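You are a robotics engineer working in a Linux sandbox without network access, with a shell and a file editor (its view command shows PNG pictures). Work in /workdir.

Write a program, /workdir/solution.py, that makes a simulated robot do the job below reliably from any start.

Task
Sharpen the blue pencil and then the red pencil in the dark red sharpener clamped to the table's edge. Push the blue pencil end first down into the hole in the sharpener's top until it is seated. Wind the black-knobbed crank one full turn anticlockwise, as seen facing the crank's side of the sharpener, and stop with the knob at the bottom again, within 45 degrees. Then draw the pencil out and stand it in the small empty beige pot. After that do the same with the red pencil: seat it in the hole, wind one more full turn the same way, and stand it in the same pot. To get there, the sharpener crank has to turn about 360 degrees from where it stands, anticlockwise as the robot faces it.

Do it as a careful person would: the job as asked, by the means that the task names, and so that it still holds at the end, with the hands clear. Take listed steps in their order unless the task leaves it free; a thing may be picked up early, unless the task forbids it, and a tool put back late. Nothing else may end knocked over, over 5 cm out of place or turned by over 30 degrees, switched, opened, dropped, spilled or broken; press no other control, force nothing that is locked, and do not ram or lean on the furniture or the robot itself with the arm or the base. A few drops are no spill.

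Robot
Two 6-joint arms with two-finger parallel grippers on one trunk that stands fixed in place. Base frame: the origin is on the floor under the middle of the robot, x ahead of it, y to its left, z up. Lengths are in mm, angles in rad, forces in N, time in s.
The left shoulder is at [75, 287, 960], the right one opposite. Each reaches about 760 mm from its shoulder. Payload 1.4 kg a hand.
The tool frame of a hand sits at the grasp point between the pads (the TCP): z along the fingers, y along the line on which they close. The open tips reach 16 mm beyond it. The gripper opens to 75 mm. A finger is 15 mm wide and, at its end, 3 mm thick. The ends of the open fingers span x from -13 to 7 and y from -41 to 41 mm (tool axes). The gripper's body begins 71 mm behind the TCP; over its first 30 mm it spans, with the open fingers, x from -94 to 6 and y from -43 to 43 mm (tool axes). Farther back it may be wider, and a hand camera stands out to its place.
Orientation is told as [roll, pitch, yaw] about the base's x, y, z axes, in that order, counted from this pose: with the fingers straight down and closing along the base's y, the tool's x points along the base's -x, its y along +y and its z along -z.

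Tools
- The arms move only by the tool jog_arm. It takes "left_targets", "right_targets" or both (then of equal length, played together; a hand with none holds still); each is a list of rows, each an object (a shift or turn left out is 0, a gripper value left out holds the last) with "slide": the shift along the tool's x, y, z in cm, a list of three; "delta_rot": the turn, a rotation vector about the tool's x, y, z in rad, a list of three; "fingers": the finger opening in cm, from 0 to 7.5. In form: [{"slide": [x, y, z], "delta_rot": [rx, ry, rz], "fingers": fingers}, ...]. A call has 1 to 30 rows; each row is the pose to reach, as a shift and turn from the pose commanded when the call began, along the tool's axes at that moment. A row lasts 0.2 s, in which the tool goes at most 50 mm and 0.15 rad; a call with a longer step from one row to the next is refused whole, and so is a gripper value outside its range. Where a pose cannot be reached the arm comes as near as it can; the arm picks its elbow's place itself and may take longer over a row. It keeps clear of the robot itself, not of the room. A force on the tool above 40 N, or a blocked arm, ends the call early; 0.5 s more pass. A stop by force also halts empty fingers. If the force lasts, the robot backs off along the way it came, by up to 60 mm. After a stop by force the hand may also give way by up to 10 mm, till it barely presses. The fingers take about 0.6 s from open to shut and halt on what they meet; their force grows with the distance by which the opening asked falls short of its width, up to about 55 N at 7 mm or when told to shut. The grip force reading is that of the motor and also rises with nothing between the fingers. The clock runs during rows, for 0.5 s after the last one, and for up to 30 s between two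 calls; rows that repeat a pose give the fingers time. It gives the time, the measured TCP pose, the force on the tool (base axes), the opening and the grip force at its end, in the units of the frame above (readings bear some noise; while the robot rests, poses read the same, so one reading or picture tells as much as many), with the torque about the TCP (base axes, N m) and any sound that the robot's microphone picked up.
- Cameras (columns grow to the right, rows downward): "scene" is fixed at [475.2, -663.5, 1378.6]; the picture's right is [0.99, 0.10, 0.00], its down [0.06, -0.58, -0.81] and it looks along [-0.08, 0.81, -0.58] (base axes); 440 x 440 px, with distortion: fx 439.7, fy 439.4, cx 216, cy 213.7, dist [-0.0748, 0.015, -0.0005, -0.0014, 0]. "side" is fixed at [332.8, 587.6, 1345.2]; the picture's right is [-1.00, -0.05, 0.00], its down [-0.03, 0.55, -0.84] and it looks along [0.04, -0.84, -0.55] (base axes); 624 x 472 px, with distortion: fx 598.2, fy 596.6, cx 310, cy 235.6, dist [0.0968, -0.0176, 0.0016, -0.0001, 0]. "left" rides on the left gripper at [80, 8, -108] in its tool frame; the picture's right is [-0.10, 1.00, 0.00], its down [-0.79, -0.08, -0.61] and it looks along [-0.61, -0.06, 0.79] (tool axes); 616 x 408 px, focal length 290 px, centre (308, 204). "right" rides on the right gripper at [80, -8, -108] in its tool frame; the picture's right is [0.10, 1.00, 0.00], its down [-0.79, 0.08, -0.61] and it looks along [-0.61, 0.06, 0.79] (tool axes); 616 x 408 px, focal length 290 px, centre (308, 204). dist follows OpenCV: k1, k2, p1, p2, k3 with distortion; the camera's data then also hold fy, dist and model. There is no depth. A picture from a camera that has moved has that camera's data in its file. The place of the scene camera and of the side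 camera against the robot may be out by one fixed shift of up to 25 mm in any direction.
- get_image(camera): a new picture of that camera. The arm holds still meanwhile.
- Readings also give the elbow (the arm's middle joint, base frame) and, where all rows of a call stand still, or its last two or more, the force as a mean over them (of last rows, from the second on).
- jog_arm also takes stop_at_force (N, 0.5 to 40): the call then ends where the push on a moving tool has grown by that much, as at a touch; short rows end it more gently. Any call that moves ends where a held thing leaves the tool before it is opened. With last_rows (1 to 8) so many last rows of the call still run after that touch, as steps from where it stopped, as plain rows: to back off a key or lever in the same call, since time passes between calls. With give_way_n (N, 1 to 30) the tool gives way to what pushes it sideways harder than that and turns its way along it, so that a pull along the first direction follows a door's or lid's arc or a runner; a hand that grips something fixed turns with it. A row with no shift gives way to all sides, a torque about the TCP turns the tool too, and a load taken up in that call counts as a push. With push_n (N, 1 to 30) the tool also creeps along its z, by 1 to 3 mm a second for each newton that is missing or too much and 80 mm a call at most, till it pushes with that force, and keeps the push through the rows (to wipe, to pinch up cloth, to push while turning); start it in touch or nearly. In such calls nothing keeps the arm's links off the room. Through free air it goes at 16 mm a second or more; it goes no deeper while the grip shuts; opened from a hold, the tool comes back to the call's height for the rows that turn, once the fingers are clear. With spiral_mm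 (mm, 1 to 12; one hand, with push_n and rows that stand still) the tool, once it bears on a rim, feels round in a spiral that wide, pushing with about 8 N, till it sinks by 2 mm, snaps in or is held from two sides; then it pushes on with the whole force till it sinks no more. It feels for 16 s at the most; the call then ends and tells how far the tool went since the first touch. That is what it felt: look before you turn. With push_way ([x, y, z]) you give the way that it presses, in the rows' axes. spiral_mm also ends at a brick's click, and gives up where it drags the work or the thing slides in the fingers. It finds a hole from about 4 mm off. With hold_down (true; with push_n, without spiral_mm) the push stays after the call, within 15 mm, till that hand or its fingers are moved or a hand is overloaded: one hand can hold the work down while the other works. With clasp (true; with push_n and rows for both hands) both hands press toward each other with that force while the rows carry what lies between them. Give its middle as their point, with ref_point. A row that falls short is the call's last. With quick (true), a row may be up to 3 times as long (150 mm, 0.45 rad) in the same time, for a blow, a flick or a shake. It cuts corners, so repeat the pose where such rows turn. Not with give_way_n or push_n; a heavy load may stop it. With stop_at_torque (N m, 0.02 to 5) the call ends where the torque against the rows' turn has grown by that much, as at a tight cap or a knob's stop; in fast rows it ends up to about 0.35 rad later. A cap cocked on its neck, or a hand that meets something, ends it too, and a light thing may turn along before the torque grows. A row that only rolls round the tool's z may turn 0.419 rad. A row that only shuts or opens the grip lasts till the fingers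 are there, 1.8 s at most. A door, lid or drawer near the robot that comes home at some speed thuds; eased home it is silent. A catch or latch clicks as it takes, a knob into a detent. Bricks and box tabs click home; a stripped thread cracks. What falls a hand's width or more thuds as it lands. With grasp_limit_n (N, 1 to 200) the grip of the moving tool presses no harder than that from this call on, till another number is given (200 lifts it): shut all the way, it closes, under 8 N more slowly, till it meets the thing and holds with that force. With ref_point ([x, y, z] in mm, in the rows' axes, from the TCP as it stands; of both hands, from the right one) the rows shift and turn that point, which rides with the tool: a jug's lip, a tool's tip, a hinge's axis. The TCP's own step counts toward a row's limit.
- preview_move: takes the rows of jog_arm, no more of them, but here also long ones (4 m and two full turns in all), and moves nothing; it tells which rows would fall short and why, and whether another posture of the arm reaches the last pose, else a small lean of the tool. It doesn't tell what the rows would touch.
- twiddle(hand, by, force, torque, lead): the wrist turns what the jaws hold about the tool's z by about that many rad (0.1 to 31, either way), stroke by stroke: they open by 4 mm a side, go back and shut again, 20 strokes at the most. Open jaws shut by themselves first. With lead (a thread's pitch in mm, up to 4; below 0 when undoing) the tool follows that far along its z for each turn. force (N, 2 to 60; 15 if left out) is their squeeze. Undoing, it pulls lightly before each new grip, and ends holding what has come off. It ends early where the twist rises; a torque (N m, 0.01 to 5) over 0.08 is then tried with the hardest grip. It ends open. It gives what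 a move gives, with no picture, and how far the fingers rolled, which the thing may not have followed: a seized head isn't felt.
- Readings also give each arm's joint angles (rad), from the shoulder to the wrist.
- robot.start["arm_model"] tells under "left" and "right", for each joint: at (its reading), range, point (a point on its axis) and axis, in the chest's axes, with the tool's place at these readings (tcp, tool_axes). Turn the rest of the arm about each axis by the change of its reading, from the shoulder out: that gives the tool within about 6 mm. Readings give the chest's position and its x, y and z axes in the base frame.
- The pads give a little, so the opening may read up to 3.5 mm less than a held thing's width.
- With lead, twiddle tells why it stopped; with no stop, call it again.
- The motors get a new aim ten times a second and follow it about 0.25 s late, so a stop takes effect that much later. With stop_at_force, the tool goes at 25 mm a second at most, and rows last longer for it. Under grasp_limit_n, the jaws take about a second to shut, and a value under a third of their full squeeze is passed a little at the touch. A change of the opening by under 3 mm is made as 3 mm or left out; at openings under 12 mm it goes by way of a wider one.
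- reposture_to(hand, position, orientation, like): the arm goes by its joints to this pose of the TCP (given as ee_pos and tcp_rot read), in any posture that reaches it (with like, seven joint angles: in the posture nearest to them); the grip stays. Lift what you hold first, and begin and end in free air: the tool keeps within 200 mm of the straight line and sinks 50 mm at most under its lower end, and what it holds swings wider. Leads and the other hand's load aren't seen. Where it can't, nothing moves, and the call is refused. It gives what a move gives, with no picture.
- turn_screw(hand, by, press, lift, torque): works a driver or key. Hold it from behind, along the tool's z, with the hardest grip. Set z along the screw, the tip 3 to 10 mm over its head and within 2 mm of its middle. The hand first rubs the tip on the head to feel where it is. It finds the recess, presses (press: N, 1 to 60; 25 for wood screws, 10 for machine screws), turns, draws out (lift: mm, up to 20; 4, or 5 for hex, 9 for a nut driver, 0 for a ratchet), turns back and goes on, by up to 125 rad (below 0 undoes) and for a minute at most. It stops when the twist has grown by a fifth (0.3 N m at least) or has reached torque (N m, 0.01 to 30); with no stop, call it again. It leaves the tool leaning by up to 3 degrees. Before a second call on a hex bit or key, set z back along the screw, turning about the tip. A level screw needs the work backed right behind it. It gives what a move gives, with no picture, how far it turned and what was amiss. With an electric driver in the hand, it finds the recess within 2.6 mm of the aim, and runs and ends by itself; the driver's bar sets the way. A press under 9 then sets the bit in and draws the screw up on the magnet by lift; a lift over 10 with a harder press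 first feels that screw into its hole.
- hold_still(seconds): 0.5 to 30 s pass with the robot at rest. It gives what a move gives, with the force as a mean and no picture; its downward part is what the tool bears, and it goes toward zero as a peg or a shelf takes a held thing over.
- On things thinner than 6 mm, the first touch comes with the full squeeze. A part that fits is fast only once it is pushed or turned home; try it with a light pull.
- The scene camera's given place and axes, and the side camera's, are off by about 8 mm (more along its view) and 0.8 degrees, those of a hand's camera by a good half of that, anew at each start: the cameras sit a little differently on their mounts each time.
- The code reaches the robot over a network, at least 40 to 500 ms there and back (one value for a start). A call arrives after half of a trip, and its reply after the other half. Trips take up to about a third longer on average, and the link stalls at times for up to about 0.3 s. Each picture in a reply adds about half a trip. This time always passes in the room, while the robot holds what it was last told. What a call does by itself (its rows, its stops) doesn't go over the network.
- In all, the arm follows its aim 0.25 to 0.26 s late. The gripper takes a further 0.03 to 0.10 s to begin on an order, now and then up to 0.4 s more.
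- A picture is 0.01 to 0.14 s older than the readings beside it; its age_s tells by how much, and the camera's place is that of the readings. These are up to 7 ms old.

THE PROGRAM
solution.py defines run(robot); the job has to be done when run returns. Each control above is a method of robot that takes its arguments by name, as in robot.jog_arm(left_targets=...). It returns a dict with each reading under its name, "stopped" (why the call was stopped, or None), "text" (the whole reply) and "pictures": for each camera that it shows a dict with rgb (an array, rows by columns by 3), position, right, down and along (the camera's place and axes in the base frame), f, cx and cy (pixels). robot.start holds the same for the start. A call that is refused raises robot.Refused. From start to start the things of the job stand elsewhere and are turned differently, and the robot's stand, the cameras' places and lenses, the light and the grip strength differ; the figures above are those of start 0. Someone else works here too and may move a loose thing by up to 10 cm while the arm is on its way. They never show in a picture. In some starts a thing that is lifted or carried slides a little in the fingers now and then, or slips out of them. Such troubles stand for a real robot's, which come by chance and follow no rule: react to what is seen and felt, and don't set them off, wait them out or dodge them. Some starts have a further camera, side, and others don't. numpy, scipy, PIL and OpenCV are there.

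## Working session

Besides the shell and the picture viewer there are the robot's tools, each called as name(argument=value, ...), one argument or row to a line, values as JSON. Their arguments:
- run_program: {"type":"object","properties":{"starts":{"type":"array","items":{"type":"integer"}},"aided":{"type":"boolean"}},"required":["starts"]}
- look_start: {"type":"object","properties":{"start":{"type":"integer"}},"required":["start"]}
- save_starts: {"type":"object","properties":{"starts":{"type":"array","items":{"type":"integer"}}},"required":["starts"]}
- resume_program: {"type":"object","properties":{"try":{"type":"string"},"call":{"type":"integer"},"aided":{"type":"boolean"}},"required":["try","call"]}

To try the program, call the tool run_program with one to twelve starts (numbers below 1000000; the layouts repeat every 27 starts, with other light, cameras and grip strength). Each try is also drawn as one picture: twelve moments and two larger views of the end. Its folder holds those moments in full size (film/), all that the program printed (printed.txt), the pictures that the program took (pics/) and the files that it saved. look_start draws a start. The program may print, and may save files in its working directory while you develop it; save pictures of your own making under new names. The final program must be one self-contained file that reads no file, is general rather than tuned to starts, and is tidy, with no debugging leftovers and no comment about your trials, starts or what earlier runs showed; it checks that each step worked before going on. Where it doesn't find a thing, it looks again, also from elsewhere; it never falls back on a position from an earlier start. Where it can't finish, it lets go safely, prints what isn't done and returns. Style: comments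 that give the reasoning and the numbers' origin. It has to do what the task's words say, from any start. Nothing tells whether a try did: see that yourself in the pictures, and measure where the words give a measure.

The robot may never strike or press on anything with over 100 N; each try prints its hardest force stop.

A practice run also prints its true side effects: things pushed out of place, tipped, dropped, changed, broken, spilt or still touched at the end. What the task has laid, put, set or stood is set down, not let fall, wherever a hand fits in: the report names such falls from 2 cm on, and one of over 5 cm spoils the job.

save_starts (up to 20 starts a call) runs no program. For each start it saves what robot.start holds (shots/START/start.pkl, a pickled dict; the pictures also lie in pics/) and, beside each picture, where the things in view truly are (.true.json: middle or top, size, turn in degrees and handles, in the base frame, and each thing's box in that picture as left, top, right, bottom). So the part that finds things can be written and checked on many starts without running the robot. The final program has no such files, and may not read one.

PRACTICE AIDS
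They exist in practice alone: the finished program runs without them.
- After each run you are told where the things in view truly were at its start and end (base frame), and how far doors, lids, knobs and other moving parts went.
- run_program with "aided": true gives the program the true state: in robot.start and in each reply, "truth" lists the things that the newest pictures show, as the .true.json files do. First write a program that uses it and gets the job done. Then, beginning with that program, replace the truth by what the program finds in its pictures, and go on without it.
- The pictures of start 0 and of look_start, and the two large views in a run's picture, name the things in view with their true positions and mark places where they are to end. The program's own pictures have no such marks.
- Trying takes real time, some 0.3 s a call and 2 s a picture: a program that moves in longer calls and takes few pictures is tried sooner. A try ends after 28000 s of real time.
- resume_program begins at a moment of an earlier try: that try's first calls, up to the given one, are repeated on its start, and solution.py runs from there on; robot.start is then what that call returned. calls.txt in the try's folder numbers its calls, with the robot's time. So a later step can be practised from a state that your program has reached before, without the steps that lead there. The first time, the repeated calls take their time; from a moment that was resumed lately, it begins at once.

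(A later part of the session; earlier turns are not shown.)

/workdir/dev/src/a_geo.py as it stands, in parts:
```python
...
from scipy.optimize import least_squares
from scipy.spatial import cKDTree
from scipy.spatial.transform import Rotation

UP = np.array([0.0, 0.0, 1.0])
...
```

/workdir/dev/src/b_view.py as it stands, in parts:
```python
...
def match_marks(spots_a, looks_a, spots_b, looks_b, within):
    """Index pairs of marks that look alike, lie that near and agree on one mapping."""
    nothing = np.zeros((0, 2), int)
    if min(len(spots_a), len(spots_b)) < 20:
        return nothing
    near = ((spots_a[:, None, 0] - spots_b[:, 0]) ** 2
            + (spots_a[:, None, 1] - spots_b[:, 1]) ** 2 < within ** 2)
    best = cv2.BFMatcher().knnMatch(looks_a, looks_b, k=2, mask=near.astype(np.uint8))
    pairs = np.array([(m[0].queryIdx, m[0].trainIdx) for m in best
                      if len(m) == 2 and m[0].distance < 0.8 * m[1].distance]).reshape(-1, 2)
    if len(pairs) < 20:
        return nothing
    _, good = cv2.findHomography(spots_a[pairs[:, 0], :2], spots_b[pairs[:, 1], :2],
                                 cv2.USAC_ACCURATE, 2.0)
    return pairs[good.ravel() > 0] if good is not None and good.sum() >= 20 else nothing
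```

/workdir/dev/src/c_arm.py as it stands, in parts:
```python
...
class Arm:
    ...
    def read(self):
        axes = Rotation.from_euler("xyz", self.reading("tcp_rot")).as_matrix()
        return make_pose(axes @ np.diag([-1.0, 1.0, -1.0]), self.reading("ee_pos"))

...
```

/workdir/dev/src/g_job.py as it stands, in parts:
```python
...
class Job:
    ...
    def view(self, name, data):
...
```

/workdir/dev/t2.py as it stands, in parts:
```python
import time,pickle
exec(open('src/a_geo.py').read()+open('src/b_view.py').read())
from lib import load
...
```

```bash
cd /workdir/dev; sed -n 1,330p src/g_job.py
```

```text
# ---------------------------------------------------------------- the job

# Hand poses (place, heading, pitch), 250 mm above the table, that show its near part from all
# sides. Two stops do as a rule; the others are for what those leave unseen.
SURVEY = [{"left": ([370, 130, 1000], -25, 20), "right": ([370, -130, 1000], 25, 20)},
          {"left": ([480, 200, 1000], -75, 25), "right": ([490, -150, 1020], -10, 28)},
          {"left": ([330, 170, 1020], -50, 0), "right": ([450, -260, 1040], 60, 20)},
          {"left": ([420, 230, 1040], -10, 15), "right": ([300, -100, 1010], -15, 0)}]
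# Where an idle hand waits, out of the other's way and with the work in view.
ASIDE = {"left": ([360, 260, 1020], -45, 15), "right": ([360, -270, 1020], 35, 15)}
# Each hand likes to come from its own side, so that the other can look on at a right angle.
OWN_HEADING = {"left": -45, "right": 45}
HEADINGS = np.arange(-120.0, 121, 10)
HOVER = 60.0        # mm short of a grip, from where the hand's camera sees 150 mm round it
NARROW = 24.0       # mm: an opening that takes a pencil with 8 mm to spare on either side
WIDE = 40.0         # mm: the opening for a standing pencil, whose top is free to sway
PAD = np.array([-3.0, 0.0, 2.0])    # the middle of the pads (tool axes)
STROKE = 60.0       # degrees of crank for one grip: the wrist can roll about 90 there
POT_DEPTH = POT_HEIGHT - POT_FLOOR


def bring(held, tip, way, heading):
    """The hand's pose that puts a held pencil's lower end at tip and points it along way."""
    own = unit(held[1] - held[0])
    axes = hand_pose(np.zeros(3), heading, np.degrees(np.arctan2(-own[0], -own[2])))[:3, :3]
    turn = np.cross(axes @ own, way)
    turn *= np.arctan2(np.linalg.norm(turn), axes @ own @ way) / (np.linalg.norm(turn) + 1e-9)
    axes = Rotation.from_rotvec(turn).as_matrix() @ axes
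    return make_pose(axes, tip - axes @ held[0])


def in_hand(pose, ends):
    return carry(np.linalg.inv(pose), ends)


def upright(mouth, depth):
    return mouth + np.outer([-depth, PENCIL_LENGTH - depth], UP)


def off_middle(ends, mouth):
    """By how much (x, y) an upright pencil's line passes the middle of a level opening."""
    return (on_plane(ends[0], ends[1] - ends[0], mouth[2]) - mouth)[:2]


def inside(ends, mouth, radius, depth):
    """Whether a pencil goes through an opening and ends at least that far below it."""
    return bool(ends[1, 2] > mouth[2] and ends[0, 2] < mouth[2] - depth
                and np.linalg.norm(off_middle(ends, mouth)) < radius)


class Job:
    def __init__(self, robot):
        self.robot, self.link = robot, Link(robot)
        self.arms = {side: Arm(self.link, side) for side in SIDES}
        self.fixed = [name for name in robot.start["pictures"] if name not in SIDES]
        self.table = self.room = None
        self.angle = 0.0        # degrees that the crank has been wound
        self.sharp = []         # the colours that have had their turn
        self.potted = []        # those that were last seen standing in the pot after it
        self.chance = np.random.default_rng(0)
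        self.setbacks = 0       # how often the latest trouble has come with this pencil

    def other(self, arm):
        return self.arms[SIDES[arm.side == "left"]]

    def shaken(self, scores):
        """After a setback, chance tips close choices, so that no failure is repeated exactly."""
        return scores + self.chance.normal(0, 0.06 * self.setbacks, np.shape(scores))

    # ---- looking

    def view(self, name, data):
        view = View(name, data)
        if name in SIDES:
            view.q = self.arms[name].q
        if self.table:
            self.table.locate(view)
        note_view(view)
        return view

    def look(self, *names):
        return [self.view(name, self.robot.get_image(camera=name)["pictures"][name])
                for name in names]

    def survey(self):
        views = [self.view(name, data) for name, data in self.robot.start["pictures"].items()]
        for stop in SURVEY:
            for side in SIDES:
                self.arms[side].move(hand_pose(*stop[side]))
            views += self.look(*SIDES)
            if stop is not SURVEY[0]:
                try:
                    return self.map_room(views)
                except Trouble as why:
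                    print(f"Looking again: {why}.")
        raise Trouble("the things of the job were not found")

    def map_room(self, views):
        if self.table is None:
            for side in SIDES:
                self.arms[side].seat_camera([view for view in views if view.name == side])
            self.table = Table(views, self.arms)
        height = self.table.height
        hole = find_hole(views, height)
        pot = find_pot(views, np.array([GRID_X.mean(), GRID_Y.mean(), height + POT_HEIGHT]),
                       (330, 430, 4))
        if hole is None or pot is None:
            raise Trouble("the sharpener or the pot was not seen")
        # The crank faces the robot, give or take 30 degrees, with its knob at the bottom.
        knob = find_knob(views, hole + [-KNOB_OUT, 0, KNOB_HEIGHT - FUNNEL_HEIGHT], (12, 35, 9))
        pencils = {colour: self.see_lying(colour, views) for colour in COLOURS}
        if knob is None or any(ends is None for ends in pencils.values()):
            raise Trouble("the crank's knob or a pencil was not seen")
        self.room = Room(views, height, hole, knob, pot, pencils)
        note("survey", height, hole, knob - hole, pot, pencils)

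    def see_lying(self, colour, views):
        guess = find_lying(views, colour, self.table.height)
        return find_pencil(views, colour, guess, lambda ends: ends[:, 2] - guess[:, 2], 15,
                           witnesses=2, least=0.7 * PENCIL_LENGTH)

    def see_standing(self, colour, views, mouth, depth, play):
        """The pencil that stands with that much play (mm) in an opening, or None."""
        def doubt(ends):
            return np.concatenate([off_middle(ends, mouth) / play,
                                   (ends[1] - mouth)[:2] / (4 * play)])

        ends = upright(mouth, depth)
        for reach in (15 + 2.5 * play, 10):
            ends = find_pencil(views, colour, ends, doubt, reach, witnesses=2)
            if ends is None:
                return None
        note("standing", ends[0] - mouth, off_middle(ends, mouth), ends[1] - mouth)
        note_truth(self, colour, ends)
        return ends if inside(ends, mouth, play + 5, 5) else None

    def see_in_hole(self, colour, views):
        return self.see_standing(colour, views, self.room.hole, BORE_DEPTH, 2)

    def see_in_pot(self, colour, views):
        return self.see_standing(colour, views, self.room.pot, POT_DEPTH,
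                                 POT_INSIDE - PENCIL_WIDTH / 2)

    def see_pot(self, views):
        """Find the pot anew, since someone may have moved it by 100 mm. Tells how far it went,
        or None if it doesn't show."""
        pot = find_pot(views, self.room.pot, (110, 110, 0))
        if pot is None:
            return None
        moved, self.room.pot = pot - self.room.pot, pot
        for ends in self.room.pencils.values():
            ends += moved * inside(ends, pot - moved, POT_OUTSIDE, 0)
        note("pot", moved)
        return np.linalg.norm(moved)

    def see_held(self, arm, colour, views, reach):
        """Measure the pencil in a hand. It lies between the pads, but may have slid and swung.
        Tells how far its lower end is from where it was thought to be, or None."""
        pose, held = arm.pose, arm.held

        def doubt(ends):
            ends = in_hand(pose, ends)
            swing = (ends - held)[:, [0, 2]] / [[30], [15]]
            return np.concatenate([ends[:, 1] / [6, 3], swing.ravel()])

        for within in (reach, 70):
            ends = find_pencil(views, colour, carry(pose, held), doubt, within)
            if ends is not None:
                arm.held = in_hand(pose, ends)
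                note("held", (arm.held - held).ravel(), "tip", ends[0], "top", ends[1] - ends[0])
                note_truth(self, colour, ends)
                return np.linalg.norm(arm.held[0] - held[0])
        return None

    def search(self, colour):
        """Find a pencil that isn't where it was, from more and more sides. Till then the hands
        keep off the sharpener's top, where it may be standing."""
        pencils, views = self.room.pencils, []
        pencils[colour] = upright(self.room.hole, BORE_DEPTH)
        try:
            for stop in [ASIDE] + SURVEY:
                # The hand that is farther from the work goes first, and so makes room.
                for arm in sorted(self.arms.values(), key=lambda arm: -arm.pose[2, 3]):
                    self.travel(arm, hand_pose(*stop[arm.side]), OPEN)
                views += self.look(*SIDES) + (self.look(*self.fixed) if stop is ASIDE else [])
                self.see_pot(views)
                for see in (self.see_in_hole, self.see_in_pot, self.see_lying):
                    ends = see(colour, views)
                    if ends is not None:
                        self.room.carve(views)
                        note("found", see.__name__, ends.ravel())
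                        return ends
        finally:
            del pencils[colour]
        raise Trouble(f"the {colour} pencil was not found")

    # ---- moving about

    def in_the_way(self, arm, *later):
        """The balls of an arm as it stands, and in poses that it is to take later."""
        q = [arm.chain.solve(pose, arm.chain.rest_q)[0] for pose in (arm.pose, *later)]
        middles, radii = arm_balls(arm, np.array(q), max(arm.width, WIDE), arm.held)
        return middles.reshape(-1, 3), np.tile(padded(radii), len(q))

    def travel(self, arm, goal, fingers=None):
        """Take a hand to a pose through free air. The fingers are kept narrow on the way: they
        shut at its start and open at its end."""
        width = min(arm.width, fingers or OPEN)
        route = self.room.route(arm, goal, width, self.in_the_way(self.other(arm)), self.chance)
        if route is None:
            raise Trouble(f"the {arm.side} hand found no free way")
        if arm.move(*route, mm=40, rad=0.14, fingers=fingers and width):
            raise Trouble(f"the {arm.side} hand was stopped on its way")
        if fingers and fingers > width + 3:
            arm.grip(fingers)

    def step_aside(self, arm):
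        aside = hand_pose(*ASIDE[arm.side])
        if np.linalg.norm(gap(arm.pose, aside)[0]) > 25:
            self.travel(arm, aside)

    def watch(self, arm, target, heading, other):
        """Place an empty hand so that what stands at target shows between its open fingers,
        looking as nearly along heading as it can, or failing that from afar."""
        poses, scores = [hand_pose(*ASIDE[arm.side])], [-3]
        for turn, back in itertools.product(HEADINGS, (100, 140, 190, 260)):
            poses.append(hand_pose(target - back * level(turn) + (0.6 * back + 35) * UP, turn, 35))
            scores.append(-abs(turn - heading) / 80 - back / 400)
        ease = self.room.ease(arm, poses, OPEN, other=other)
        best = np.argmax(np.where(ease > 0.4, self.shaken(scores) + 2 * np.minimum(ease, 0.8), -9))
        note("watch", arm.side, heading, heading_of(poses[best][:3, 2]), ease[best], best)
        self.travel(arm, poses[best], OPEN)

    # ---- planning

    def way_in(self, arm, held, to_pot):
        """The best way for a hand to leave a held pencil in the pot or else the sharpener: its
        merit, its ease, and the pencil's lower end, its direction and the hand's heading."""
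        room = self.room
        if to_pot:
            # Set down 10 mm off the middle and leaning 8 degrees the same way, a pencil is
            # 4 mm from the rim, and has all but no way to topple when it is let go.
            lines = [(room.pot - POT_DEPTH * UP + 10 * level(turn), unit(UP + 0.14 * level(turn)))
                     for turn in range(0, 360, 45)]
            width, rise = WIDE, POT_DEPTH + 45
        else:
            lines, width, rise = [(room.hole - BORE_DEPTH * UP, UP)], NARROW, BORE_DEPTH + 55
        ways = [(tip, way, heading) for tip, way in lines for heading in HEADINGS]
        poses = np.array([bring(held, *way) for way in ways])
        ease = room.ease(arm, [poses, shifted(poses, rise * UP), backed(poses, HOVER)], width).min(0)
        tips, leans, headings = map(np.array, zip(*ways))
        # A pencil that leans away from the robot leaves room for the next, which keeps off it.
        merit = ease - abs(headings - OWN_HEADING[arm.side]) / 200 + leans[:, 0]
        paths = tips[:, None] + np.linspace(0, PENCIL_LENGTH, 30)[:, None] * leans[:, None]
        for ends in room.pencils.values():
            apart = cKDTree(np.linspace(ends[0], ends[1], 60)).query(paths)[0].min(1)
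            merit += np.minimum(apart - 2 * PENCIL_WIDTH, 0) / 8
        best = np.argmax(self.shaken(merit) + 9 * (ease > 0))
        return merit[best], ease[best], ways[best]

    def choose_grip(self, colour, grips, width):
        """Of grips on a pencil, each as (grasp, pose on the way there, pencil in the hand,
        liking), the one that serves best both here and where the pencil is due next."""
        grasps, nears, holds, likes = map(np.array, zip(*grips))
        headings = heading_of(np.cross(grasps[:, :3, 1], UP).T)
        plans = []
        for arm in self.arms.values():
            taking = self.room.ease(arm, [grasps, nears, shifted(grasps, HOVER * UP)], width).min(0)
            liking = self.shaken(likes - abs(headings - OWN_HEADING[arm.side]) / 800)
            tried = set()       # many grips leave the pencil alike in the hand: the best will do
            for i in np.argsort(-taking - liking):
                hold = tuple(np.round(holds[i, :, ::2].ravel()))
                if hold not in tried and len(tried) < 20:
                    tried.add(hold)
                    merit, leaving, _ = self.way_in(arm, holds[i], colour in self.sharp)
                    least = min(taking[i], leaving)
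                    score = least + (taking[i] + leaving) / 4 + liking[i] + merit - leaving
                    plans.append((least > 0, score, least, arm, grasps[i], holds[i]))
            note("plan", arm.side, *[x for x in max([p for p in plans if p[3] is arm], key=lambda p: p[:2]) if np.shape(x) in ((), (2, 3)) and x is not arm])
        possible, _, _, *plan = max(plans, key=lambda plan: plan[:2])
        if not possible:
            raise Trouble(f"no hand can get at the {colour} pencil")
        return plan

    # ---- taking a pencil

    def grips_lying(self, ends):
        """The end that is to go down points to the camera's side: only so can the wrist raise
        it. The fingers stay 30 mm or more above the sharpener's mouth, and 20 below the top."""
        for lean, roll, length, (tip, top) in itertools.product(
                (-20, -10, 0, 10, 20), (-8, 0, 8), (70, 85, 100, 115, 135, 155), (ends, ends[::-1])):
            way = unit((top - tip) * [1, 1, 0])
            pose = (small_pose(np.zeros(3), np.radians(roll) * way)
                    @ hand_pose(np.zeros(3), heading_of(way), -lean))
            # The lowest corner of the fingertips, 20 mm wide and 16 mm out, meets the table.
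            corners = carry(pose, list(itertools.product((-13, 7), (-10, 10), (16,))))
            pose[:3, 3] = tip + length * way - corners.mean(0)
            pose[2, 3] = self.table.height - corners[:, 2].min()
            like = -abs(lean - 5) / 100 - abs(roll) / 25 - abs(length - 105) / 150
            yield pose, shifted(pose, HOVER / 2 * UP), in_hand(pose, [tip, top]), like

    def grips_standing(self, ends):
        """35 mm below the top: high above the pot's rim, with some length left to slide."""
        for pitch, heading in itertools.product(range(15, 91, 15), HEADINGS):
            held = PAD + np.outer([35 - PENCIL_LENGTH, 35], hand_pose(np.zeros(3), 0, pitch)[2, :3])
            pose = bring(held, ends[0], unit(ends[1] - ends[0]), heading)
            yield pose, backed(pose, HOVER), held, -abs(pitch - 35) / 200

    def close_on(self, arm, colour, ends, out):
        """Shut the jaws on a pencil and take it out of its place by that shift."""
        arm.grip(0)
        start = arm.pose
        note("grip", arm.width, arm.reading("grasp_force"), in_hand(start, ends).ravel())
        if not EMPTY < arm.width < PENCIL_WIDTH + 2:
            arm.grip(NARROW)
            arm.move(backed(start, HOVER), mm=12)
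            raise Trouble(f"the fingers missed the {colour} pencil")
        arm.held = in_hand(start, ends) * [1, 0, 1]
        arm.move(shifted(start, out), mm=10)

    def pick(self, colour):
        """Take a pencil that lies on the table."""
        ends = self.room.pencils.pop(colour)
        arm, grasp, held = self.choose_grip(colour, self.grips_lying(ends), NARROW)
        self.step_aside(self.other(arm))
        self.travel(arm, shifted(grasp, HOVER * UP), NARROW)
        for rise in (20, 8):
            guess = carry(grasp, held)
            ends = find_pencil(self.look(arm.side), colour, guess,
                               lambda ends: ends[:, 2] - guess[:, 2], 20)
```

```bash
cd /workdir/dev; sed -n 330,630p src/g_job.py; cat src/z_rec.py; cat st.py mk.sh
```

```text
                               lambda ends: ends[:, 2] - guess[:, 2], 20)
            if ends is None or np.abs(ends - guess).max() > 15:
                arm.move(shifted(grasp, HOVER * UP), mm=15)
                raise Trouble(f"the {colour} pencil is not where it lay")
            note("relook", rise, (ends - guess).ravel(), gap(grasp, arm.pose)[0])
            turn = np.radians(heading_of(ends[1] - ends[0]) - heading_of(guess[1] - guess[0]))
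            grasp = (small_pose(ends.mean(0) * [1, 1, 0], turn * UP)
                     @ shifted(grasp, -guess.mean(0) * [1, 1, 0]))
            arm.nudge(shifted(grasp, rise * UP), mm=12)
        # The last aim is 3 mm into the table, which the soft arm takes as a touch of a newton.
        for rise in (2, -3):
            arm.shift((grasp - arm.pose)[:3, 3] + rise * UP, fingers=18)
        note("down", arm.pose[:3, 3] - grasp[:3, 3], arm.reading("wrist_force"))
        self.close_on(arm, colour, ends, HOVER * UP)

    def draw(self, colour):
        """Take a pencil that stands in the sharpener or the pot, and draw it out along itself."""
        guess = self.room.pencils.pop(colour)
        arm, grasp, _ = self.choose_grip(colour, self.grips_standing(guess), WIDE)
        self.room.pencils[colour] = guess       # an obstacle on the way there
        self.step_aside(self.other(arm))
        self.travel(arm, backed(grasp, HOVER), WIDE)
        del self.room.pencils[colour]
        ends = find_pencil(self.look(*SIDES, *self.fixed), colour, guess,
                           lambda ends: ((ends - guess) / [[2], [8]]).ravel(), 20)
        if ends is None:
            raise Trouble(f"the {colour} pencil is not where it stood")
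        note("draw", (ends - guess).ravel(), heading_of(grasp[:3, 2]))
        way = unit(ends[1] - ends[0])
        ends -= way * (way @ (ends[0] - guess[0]))      # it still rests on the same floor
        grasp = shifted(grasp, [0.2, 0.8] @ (ends - guess))
        arm.nudge(backed(grasp, 30), mm=12)
        arm.nudge(backed(grasp, 12), mm=8)
        arm.settle(grasp, 3, 2)
        self.close_on(arm, colour, ends, way * (self.room.hole[2] + 45 - ends[0, 2]))

    # ---- leaving a pencil

    def lower(self, arm, spot, rises, share):
        """Take the held pencil's lower end down over a spot. Each step makes up for that share
        of what the last one strayed. None goes up: while the joints keep their direction, their
        friction stays the same and the pencil tracks to a millimetre."""
        for rise in rises:
            lack = spot + rise * UP - carry(arm.pose, arm.held[0])
            stopped = arm.shift([share * lack[0], share * lack[1], min(lack[2], 0)])
            note("   down", rise, carry(arm.pose, arm.held[0]) - spot - rise * UP, "lag", (arm.read() - arm.aim)[2, 3], arm.reading("wrist_force"), arm.width)
            # Friction alone holds the hand up to 15 mm above its command.
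            if stopped or (arm.read() - arm.aim)[2, 3] > 25:
                raise Trouble("the pencil did not go down freely")

    def hover(self, arm, colour, to_pot, place, rise):
        """Bring a held pencil that high above its place, and measure it there, and the pot if
        it is bound for that. The other hand looks on from two sides, or more if need be."""
        tip, way, heading = place
        watcher, mouth = self.other(arm), self.room.pot if to_pot else self.room.hole
        self.step_aside(watcher)
        down = bring(arm.held, tip, way, heading)
        self.travel(arm, shifted(down, rise * UP))
        views, taken = [], self.in_the_way(arm, down, backed(down, HOVER))
        for angle in (110, 55, 85, 25):
            self.watch(watcher, mouth, heading + angle * np.sign(OWN_HEADING[watcher.side]), taken)
            views += self.look(watcher.side)
            if len(views) > 1:
                every = views + self.look(*self.fixed)
                slid = self.see_held(arm, colour, every, 30)
                moved = self.see_pot(every) if to_pot else 0
                if slid is None or moved is None:
                    continue
                if slid > 25 or moved > 5:
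                    raise Trouble("the pot has been moved" if moved > 5 else
                                  f"the {colour} pencil has shifted in the fingers")
                return
        raise Trouble(f"the {colour} pencil was not seen over its place")

    def let_go(self, arm, colour, width, see):
        """Open the hand, draw it back and see that the pencil stands."""
        arm.held = None
        arm.grip(width)
        arm.move(backed(arm.pose, HOVER), mm=12)
        ends = see(colour, self.look(*SIDES, *self.fixed))
        if ends is None:
            raise Trouble(f"the {colour} pencil was not seen where it was left")
        self.room.pencils[colour] = ends

    def seat(self, arm, colour, place):
        """Push the held pencil down the sharpener's hole."""
        hole, cameras = self.room.hole, [self.other(arm).side] + self.fixed
        self.hover(arm, colour, False, place, BORE_DEPTH + 55)
        arm.nudge(bring(arm.held, hole + 34 * UP, *place[1:]))
        for rises in ((26, 20), (15, 11)):
            self.lower(arm, hole, rises, 1)
            slid = self.see_held(arm, colour, self.look(*cameras), 10)
            if slid is None or slid > 6:
                raise Trouble(f"the {colour} pencil has shifted in the fingers")
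        self.lower(arm, hole, (7, 3, -1, -6, -14, -22), 1)
        slid = self.see_held(arm, colour, self.look(*cameras), 20)
        if slid is None or not inside(carry(arm.pose, arm.held), hole, 6, 10):
            raise Trouble(f"the {colour} pencil missed the hole")
        # Two aims 6 mm past the bore's floor press the pencil home with a few newtons. Half of
        # that is taken back, so that the hand doesn't spring when it opens.
        self.lower(arm, hole, (-30, -BORE_DEPTH, -BORE_DEPTH - 6, -BORE_DEPTH - 6), 0.5)
        arm.shift(5 * UP)
        self.let_go(arm, colour, NARROW, self.see_in_hole)

    def stand_in_pot(self, arm, colour, place):
        """Set the held pencil down on the pot's floor."""
        tip, way, heading = place
        self.hover(arm, colour, True, place, POT_DEPTH + 45)
        arm.nudge(bring(arm.held, tip + (POT_DEPTH + 25) * UP, way, heading))
        self.lower(arm, tip, (POT_DEPTH + 14, POT_DEPTH + 4, POT_DEPTH - 8, 50, 35), 0.5)
        views = self.look(*SIDES, *self.fixed)
        self.see_pot(views)
        self.see_held(arm, colour, views, 15)
        if not inside(carry(arm.pose, arm.held), self.room.pot, POT_INSIDE, 0):
            raise Trouble(f"the {colour} pencil missed the pot")
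        self.lower(arm, tip, (20, 10, 3, -1, -1), 0.5)
        self.let_go(arm, colour, WIDE, self.see_in_pot)

    def lay_down(self, arm):
        """Lay a held pencil on the roomiest patch of table between the robot and the sharpener."""
        poses = [bring(arm.held, [self.room.hole[0] - back, self.room.hole[1] - side,
                                  self.table.height + PENCIL_WIDTH]
                       - PENCIL_LENGTH / 2 * level(heading), level(heading), heading)
                 for back, side, heading in itertools.product(
                     (40, 80, 120), (60, 100, 140, 180), range(-120, 121, 30))]
        # The fingertips are meant to reach the table, so the room is judged a little above it.
        ease = self.room.ease(arm, shifted(np.array(poses), 15 * UP), NARROW, arm.held)
        if ease.max() < 0:
            raise Trouble("there is no room to lay the pencil down")
        pose = poses[np.argmax(ease)]
        self.step_aside(self.other(arm))
        self.travel(arm, shifted(pose, HOVER * UP))
        for rise in (25, 8, -2):
            arm.nudge(shifted(pose, rise * UP), mm=10)
        arm.held = None
        arm.grip(NARROW)
        arm.move(shifted(pose, HOVER * UP), mm=12)

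    def pull_clear(self, arm):
        """Raise an upright pencil until its lower end is above the sharpener and the pot."""
        ends = carry(arm.pose, arm.held)
        lack = self.room.hole[2] + 35 - ends[0, 2]
        if lack > 5 and ends[1, 2] - ends[0, 2] > PENCIL_LENGTH / 2:
            arm.move(shifted(arm.pose, lack * UP), mm=10)

    def leave(self, arm, colour):
        """Take a held pencil where it is due. If this grip can't, the sharpener or the table
        holds it while the hand takes another."""
        self.pull_clear(arm)
        for to_pot in (True, False) if colour in self.sharp else (False,):
            _, ease, place = self.way_in(arm, arm.held, to_pot)
            note("leave", ease, place)
            if ease > 0:
                return (self.stand_in_pot if to_pot else self.seat)(arm, colour, place)
        self.lay_down(arm)

    # ---- the crank

    def wind(self, goal):
        """Wind the crank to that many degrees. Its knob doesn't spin, and would roll out of the
        pads if the hand kept its attitude. So the hand turns with the crank, stroke by stroke."""
        room = self.room
        axis = unit((room.knob - room.hole) * [1, 1, 0])        # anticlockwise for the robot
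        pivot = room.knob + CRANK_RADIUS * UP
        # At 40 degrees of pitch the hand's camera clears the table; with the knob 8 mm beyond
        # the TCP, the fingertips clear the crank's arm.
        attitude = hand_pose(2 * axis, heading_of(-axis), 40) @ small_pose([3, 0, -8])

        def turned(degrees):
            return small_pose(pivot, np.radians(degrees) * axis) @ small_pose(-pivot)

        def on_knob(knob, roll):
            return small_pose(knob, np.radians(roll) * axis) @ attitude

        def angle_of(knob):
            angle = np.degrees(np.arctan2(np.cross(UP, axis) @ (knob - pivot), pivot[2] - knob[2]))
            return self.angle + (angle - self.angle + 180) % 360 - 180

        # The arm, and the roll at a stroke's start, that keep the joints farthest from their ends.
        def comfort(choice):
            arm, roll = choice
            poses = [on_knob(carry(turned(angle), room.knob), roll + more)
                     for angle in range(0, 360, 45) for more in (0, STROKE)]
            return arm.slack(arm.chain.solve(np.array(poses), arm.chain.rest_q)[0]).min()

        arm, roll = max(itertools.product(self.arms.values(), (-25, -35)), key=comfort)
        note("wind", arm.side, roll, comfort((arm, roll)))
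        self.step_aside(self.other(arm))
        knob = carry(turned(self.angle), room.knob)
        self.travel(arm, shifted(backed(on_knob(knob, 0), 50), 20 * UP), 30)
        for _ in range(12):
            arm.move(backed(on_knob(knob, roll), 32), mm=15, rad=0.14)
            for reach in (18, 45):
                seen = find_knob(self.look(arm.side), knob, (0, reach, reach))
                if seen is not None and abs(np.linalg.norm(seen - pivot) - CRANK_RADIUS) < 8:
                    break
                arm.move(backed(on_knob(knob, roll / 2), 60), mm=15)
            else:
                raise Trouble("the crank's knob was not seen")
            self.angle = angle_of(seen)
            note("knob", self.angle, seen - knob, np.linalg.norm(seen - pivot), truth_of(self, "sharpener crank").get("now"))
            left, strayed, knob = goal - self.angle, np.linalg.norm(seen - knob), seen
            if abs(left) < 12:      # a quarter of what the task allows
                arm.move(shifted(backed(arm.pose, 30), 30 * UP), mm=15)
                return
            grasp = on_knob(knob, roll)
            if strayed > 6 or reach > 18:
                arm.move(backed(grasp, 32), mm=15, rad=0.14)
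            arm.nudge(backed(grasp, 14), mm=8)
            arm.settle(grasp, 2.5, 2)
            arm.grip(0)
            hold = in_hand(arm.pose, knob)
            note("   grip", arm.width, hold)
            if abs(arm.width - 2 * KNOB_RADIUS) < 4:
                span = left / np.ceil(abs(left) / (STROKE + 8))
                arm.move(*[turned(span * k / 8) @ grasp for k in range(1, 9)], rad=0.14)
                note("   stroke", span, angle_of(carry(arm.pose, hold)) - self.angle, arm.width, np.concatenate(gap(turned(span) @ grasp, arm.pose)), arm.reading("wrist_force"), arm.reading("wrist_torque") * 10)
                self.angle = angle_of(carry(arm.pose, hold))
                knob = carry(turned(self.angle), room.knob)
                arm.move(arm.pose)      # so that the hand doesn't spring on when it opens
            arm.grip(30)
            arm.move(backed(arm.pose, 32), mm=10)
        raise Trouble("the crank did not go round")

    # ---- the whole

    def advance(self, colour):
        """Do the step that a pencil is due for, going by where it is."""
        room, sharp = self.room, colour in self.sharp
        for arm in self.arms.values():
            if arm.held is not None:
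                return self.leave(arm, colour)
        ends = room.pencils.get(colour)
        if ends is None:
            room.pencils[colour] = self.search(colour)
        elif sharp and inside(ends, room.pot, POT_OUTSIDE, POT_DEPTH - 20):
            self.potted.append(colour)
        elif not sharp and inside(ends, room.hole, FUNNEL_RADIUS, BORE_DEPTH - 10):
            self.wind(360 * (len(self.sharp) + 1))
            self.sharp.append(colour)
        elif ends[1, 2] - ends[0, 2] > PENCIL_LENGTH / 2:
            self.draw(colour)
        else:
            self.pick(colour)

    def see_through(self, colour):
        """Six steps do a pencil; the rest of the count is for mending what goes wrong."""
        troubles, self.setbacks = [], 0
        for _ in range(40):
            try:
                self.advance(colour)
            except Trouble as why:
                note("TROUBLE", why)
                troubles.append(str(why))
                self.setbacks = troubles.count(str(why))
                if self.setbacks > 5:
                    raise
                print(f"Trying again: {why}.")
            if colour in self.potted:
                return
        raise Trouble(f"the {colour} pencil kept going astray")

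    def work(self):
        self.survey()
        for colour in COLOURS:
            self.see_through(colour)
        # With the hands out of the way, see that both pencils still stand in the pot.
        for colour in COLOURS:
            self.potted.remove(colour)
            del self.room.pencils[colour]
            self.see_through(colour)

    def withdraw(self):
        """Lay down whatever is still held, and take both hands away from the work."""
        for arm in self.arms.values():
            if arm.held is not None:
                self.pull_clear(arm)
                self.lay_down(arm)
        for arm in self.arms.values():
            self.step_aside(arm)


def run(robot):
    job = Job(robot)
    for part in (job.work, job.withdraw):
        try:
            part()
        except Trouble as why:
            print(f"Stopped: {why}.")
        if job.room is None:
            break
    for colour in COLOURS:
        print(f"The {colour} pencil is {'' if colour in job.sharp else 'NOT '}sharpened and "
              f"{'stands' if colour in job.potted else 'does NOT stand'} in the pot.")




# ---- development recorder (not part of the final program)
import pickle, time, traceback, types, resource
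np.set_printoptions(precision=1, suppress=True, linewidth=250)
VIEWS = []; NOTES = []; WORST = []
def fmt(x):
    if isinstance(x, (float, np.floating)): return "%.2f" % x if abs(x) < 3 else "%.1f" % x
    if isinstance(x, np.ndarray): return fmt(x.tolist())
    if isinstance(x, dict): return "{" + " ".join("%s:%s" % (k, fmt(v)) for k, v in x.items()) + "}"
    if isinstance(x, (list, tuple)): return "[" + " ".join("%.1f" % v if isinstance(v, float) else fmt(v) for v in x) + "]"
    return str(x)
def note(*a):
    if "REC" not in globals(): return
    NOTES.append("%d %s" % (len(REC.log) - 1, " ".join(fmt(x) for x in a)))
def note_view(v): VIEWS.append((len(REC.log) - 1, v))  if len(VIEWS) < 8 else VIEWS.append((len(REC.log) - 1, types.SimpleNamespace(name=v.name, pose=v.pose)))
def truth_of(job, name):
    for x in REC.truth or []:
        if x["name"] == name: return x
    return {}
def note_truth(job, colour, ends):
    H = truth_of(job, "sharpener hole")
    if H: note_truth.off = job.room.hole - H["top"] - 38 * UP
    for x in REC.truth or []:
        if "pencil" in x["name"]:
            d = ends.mean(0) - note_truth.off - x["centre"]
            if np.linalg.norm(d) < 40: note("   est-truth", d, "tilt", x.get("tilt"), "z", x.get("foot_top_z"))
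class Recorder:
    def __init__(self, robot):
        self._r = robot; self.start = robot.start; self.Refused = robot.Refused
        self.log = [("start", {}, robot.start)]; self.truth = robot.start.get("truth")
    def __getattr__(self, name):
        f = getattr(self._r, name)
        def g(**kw):
            res = f(**kw); lean = dict(res)
            if len(self.log) > 9 and res.get("pictures"): lean["pictures"] = {k: {**v, "rgb": None} for k, v in res["pictures"].items()}
            self.log.append((name, kw, lean))
            if "out of reach" in res.get("text", ""): note("REACH", [l[:220] for l in res["text"].split("\n") if "out of reach" in l])
            if "heard" in res.get("text", ""): note("HEARD", [l[:220] for l in res["text"].split("\n") if "heard" in l])
            if res.get("truth"): self.truth = res["truth"]
            if res.get("stopped"): note("STOPPED", res["stopped"])
            return res
        return g
_run = run
def run(robot):
    global REC
    REC = Recorder(robot)
    try: _run(REC)
    except Exception: note(traceback.format_exc()); print(traceback.format_exc()[-400:])
    finally:
        note("rss MB", resource.getrusage(resource.RUSAGE_SELF).ru_maxrss // 1024, "cpu", time.process_time())
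        pickle.dump(REC.log, open("log.pkl", "wb"))
        pickle.dump([(i, v.name, v.pose) for i, v in VIEWS], open("views.pkl", "wb"))
        open("notes.txt", "w").write("\n".join(NOTES) + "\n")
# st.py RUNPREFIX : one-line verdicts + anomalies
import sys,glob,re
for d in sorted(glob.glob(f'/workdir/runs/{sys.argv[1]}*'),key=lambda d:int(d.split('start')[-1])):
    try: L=open(d+'/notes.txt').read().split('\n')
    except Exception: print(d[14:],'NO NOTES'); continue
    print('==',d[14:],[l for l in L if 'rss' in l])
    for l in L:
        m=re.search(r'travel \S+ tries (\d+) lack (\S+) ends (\S+) (\S+)',l)
        if any(k in l for k in('TROUBLE','REACH','HEARD','STOPPED','Traceback','Error')) or (m and (float(m[2])<-5 or min(float(m[3]),float(m[4]))<3)): print('  ',l[:170])
#!/bin/bash
cd /workdir/dev/src; cat a_geo.py b_view.py c_arm.py d_table.py e_find.py f_room.py g_job.py z_rec.py > /workdir/solution.py; python3 -m py_compile /workdir/solution.py
```

```bash
cd /workdir/dev; cat rep.py dv.py | head -80; ls; ls ../runs | tail -30; free -m; nproc
```

```text
import time,pickle,glob,sys,os
import numpy as np
def source(*extra): return ''.join(open(f'/workdir/dev/src/{n}.py').read() for n in('a_geo','b_view','c_arm','d_table')+extra)
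class R_: pass
def loadrun(path,G):
    "returns link, arms, list of (index, view, reply, aims)"
    log=pickle.load(open(path+'/log.pkl','rb'));r=R_();r.start=log[0][2];link=G['Link'](r)
    arms={s:G['Arm'](link,s) for s in G['SIDES']};views=[]
    for i,(n,kw,res) in enumerate(log):
        if 'left_ee_pos' in res:
            link.reply=res
            for s,a in arms.items():
                rows=kw.get(s+'_targets')
                if rows:
                    a.aim=a.read() if res['stopped'] else a.aim@G['small_pose'](np.array(rows[-1].get('slide',[0,0,0]))*10,rows[-1].get('delta_rot',[0,0,0]))
        for k,c in res.get('pictures',{}).items():
            if c['rgb'] is None:
                import cv2; c=dict(c,rgb=cv2.imread(sorted(glob.glob(path+'/pics/*_%s.png'%k),key=lambda f:abs(int(f.split('/')[-1][:3])-i-0.6))[0])[...,::-1])
            v=G['View'](k,c);v.i=i;v.reply=link.reply;v.truth=res.get('truth')
            if k in arms: v.q=arms[k].q;v.lag=arms[k].chain.solve(arms[k].aim,v.q)[0]-v.q
            views.append(v)
    link.reply=r.start
    return log,link,arms,views
from rep import *
from lib import tile,crop
import cv2
np.set_printoptions(precision=1,suppress=True,linewidth=170)
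def names(tr):
    T={}
    for x in tr:
        n=x['name']
        if n=='new colour pencil': n='blue' if abs(x['yaw']+146)<2 else 'red'
        T[n]=x
    return T
def cached(p,G):
    log,link,arms,views=loadrun(p,G);c=pickle.load(open(p+'/poses.pkl','rb'))
    for v,q in zip(views,c['poses']): v.pose=q
    return c['height'],views,log
def show(ims,cols): cv2.imwrite('/workdir/dev/v.png',tile([np.clip(i,0,255).astype(np.uint8) for i in ims],cols)[...,::-1])
def runviews(p,G):
    p=glob.glob('/workdir/runs/'+p)[0]
    log,link,arms,views=loadrun(p,G);c=pickle.load(open(p+'/views.pkl','rb'))
    for v,(i,n,q) in zip(views,c): assert v.name==n; v.pose=q
    return views,log,arms
ba.py
ba2.py
base.py
cache.py
cams003.pkl
cr.py
dv.py
e1.py
e2.py
fit1.py
fr.py
fr2.py
free005.pkl
g_job_old.py
jl.py
kin.py
lg.py
lib.py
m1.py
m2.py
m3.py
m4.py
m5.py
m6.py
m7.py
m8.py
m_right.png
m_scene.png
m_side.png
mk.sh
mont.py
ortho.py
rep.py
src
st.py
summ.py
t1.py
t2.py
t3.py
t4.py
t5.py
t6.py
t7.py
tips.py
v.png
v.py
z.png
z.py
003_start0
004_start0
004_start1
004_start2
005_start0
005_start14
005_start19
005_start2
005_start4
005_start6
006_start0
007_start0
008_start6
009_start0
009_start6
010_start28
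010_start29
010_start30
010_start31
010_start32
010_start34
010_start35
010_start36
010_start37
011_start28
011_start31
011_start32
011_start48
               total        used        free      shared  buff/cache   available
Mem:            3984         345        3435          13         428        3639
Swap:              0           0           0
2
```

```bash
cd /workdir/dev; python3 - <<'EOF'
import re
p='src/b_view.py';s=open(p).read()
old='''    near = ((spots_a[:, None, 0] - spots_b[:, 0]) ** 2
            + (spots_a[:, None, 1] - spots_b[:, 1]) ** 2 < within ** 2)
    best = cv2.BFMatcher().knnMatch(looks_a, looks_b, k=2, mask=near.astype(np.uint8))
'''
new='''    # In parts, since thousands of marks on either side make a large table of distances.
    near = np.concatenate([cdist(part, spots_b) < within for part in np.array_split(spots_a, 20)])
    best = cv2.BFMatcher().knnMatch(looks_a, looks_b, k=2, mask=near.view(np.uint8))
'''
assert old in s;open(p,'w').write(s.replace(old,new))
p='src/a_geo.py';s=open(p).read()
s=s.replace("from scipy.spatial import cKDTree\n","from scipy.spatial import cKDTree\nfrom scipy.spatial.distance import cdist\n");open(p,'w').write(s)
EOF
python3 mem.py 011_start28; ./mk.sh
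```

```text
load cur 144 max 148 py peak 0 cpu 0.7
grain 6917 cur 276 max 329 py peak 95 cpu 2.3
table [6917, 3187, 3098, 5027, 2684, 4032] cur 295 max 347 py peak 113 cpu 20.0
hole cur 307 max 347 py peak 122 cpu 20.9
pot cur 312 max 356 py peak 153 cpu 22.2
knob cur 312 max 356 py peak 30 cpu 22.3
blue cur 313 max 356 py peak 113 cpu 23.4
red cur 313 max 356 py peak 113 cpu 24.5
room cur 314 max 356 py peak 112 cpu 25.1
750.1863869742201 [530.9        121.3        849.88638697] [678.9         37.7        829.78638697] [465.9        120.8        772.38638697] {'blue': array([[443.60853464, 149.38117043, 753.74911967],
       [456.63591417, -25.13326248, 753.7396846 ]]), 'red': array([[ 338.54113154,   30.74734542,  753.74202572],
       [ 451.47864304, -102.93181696,  753.73549339]])}
```

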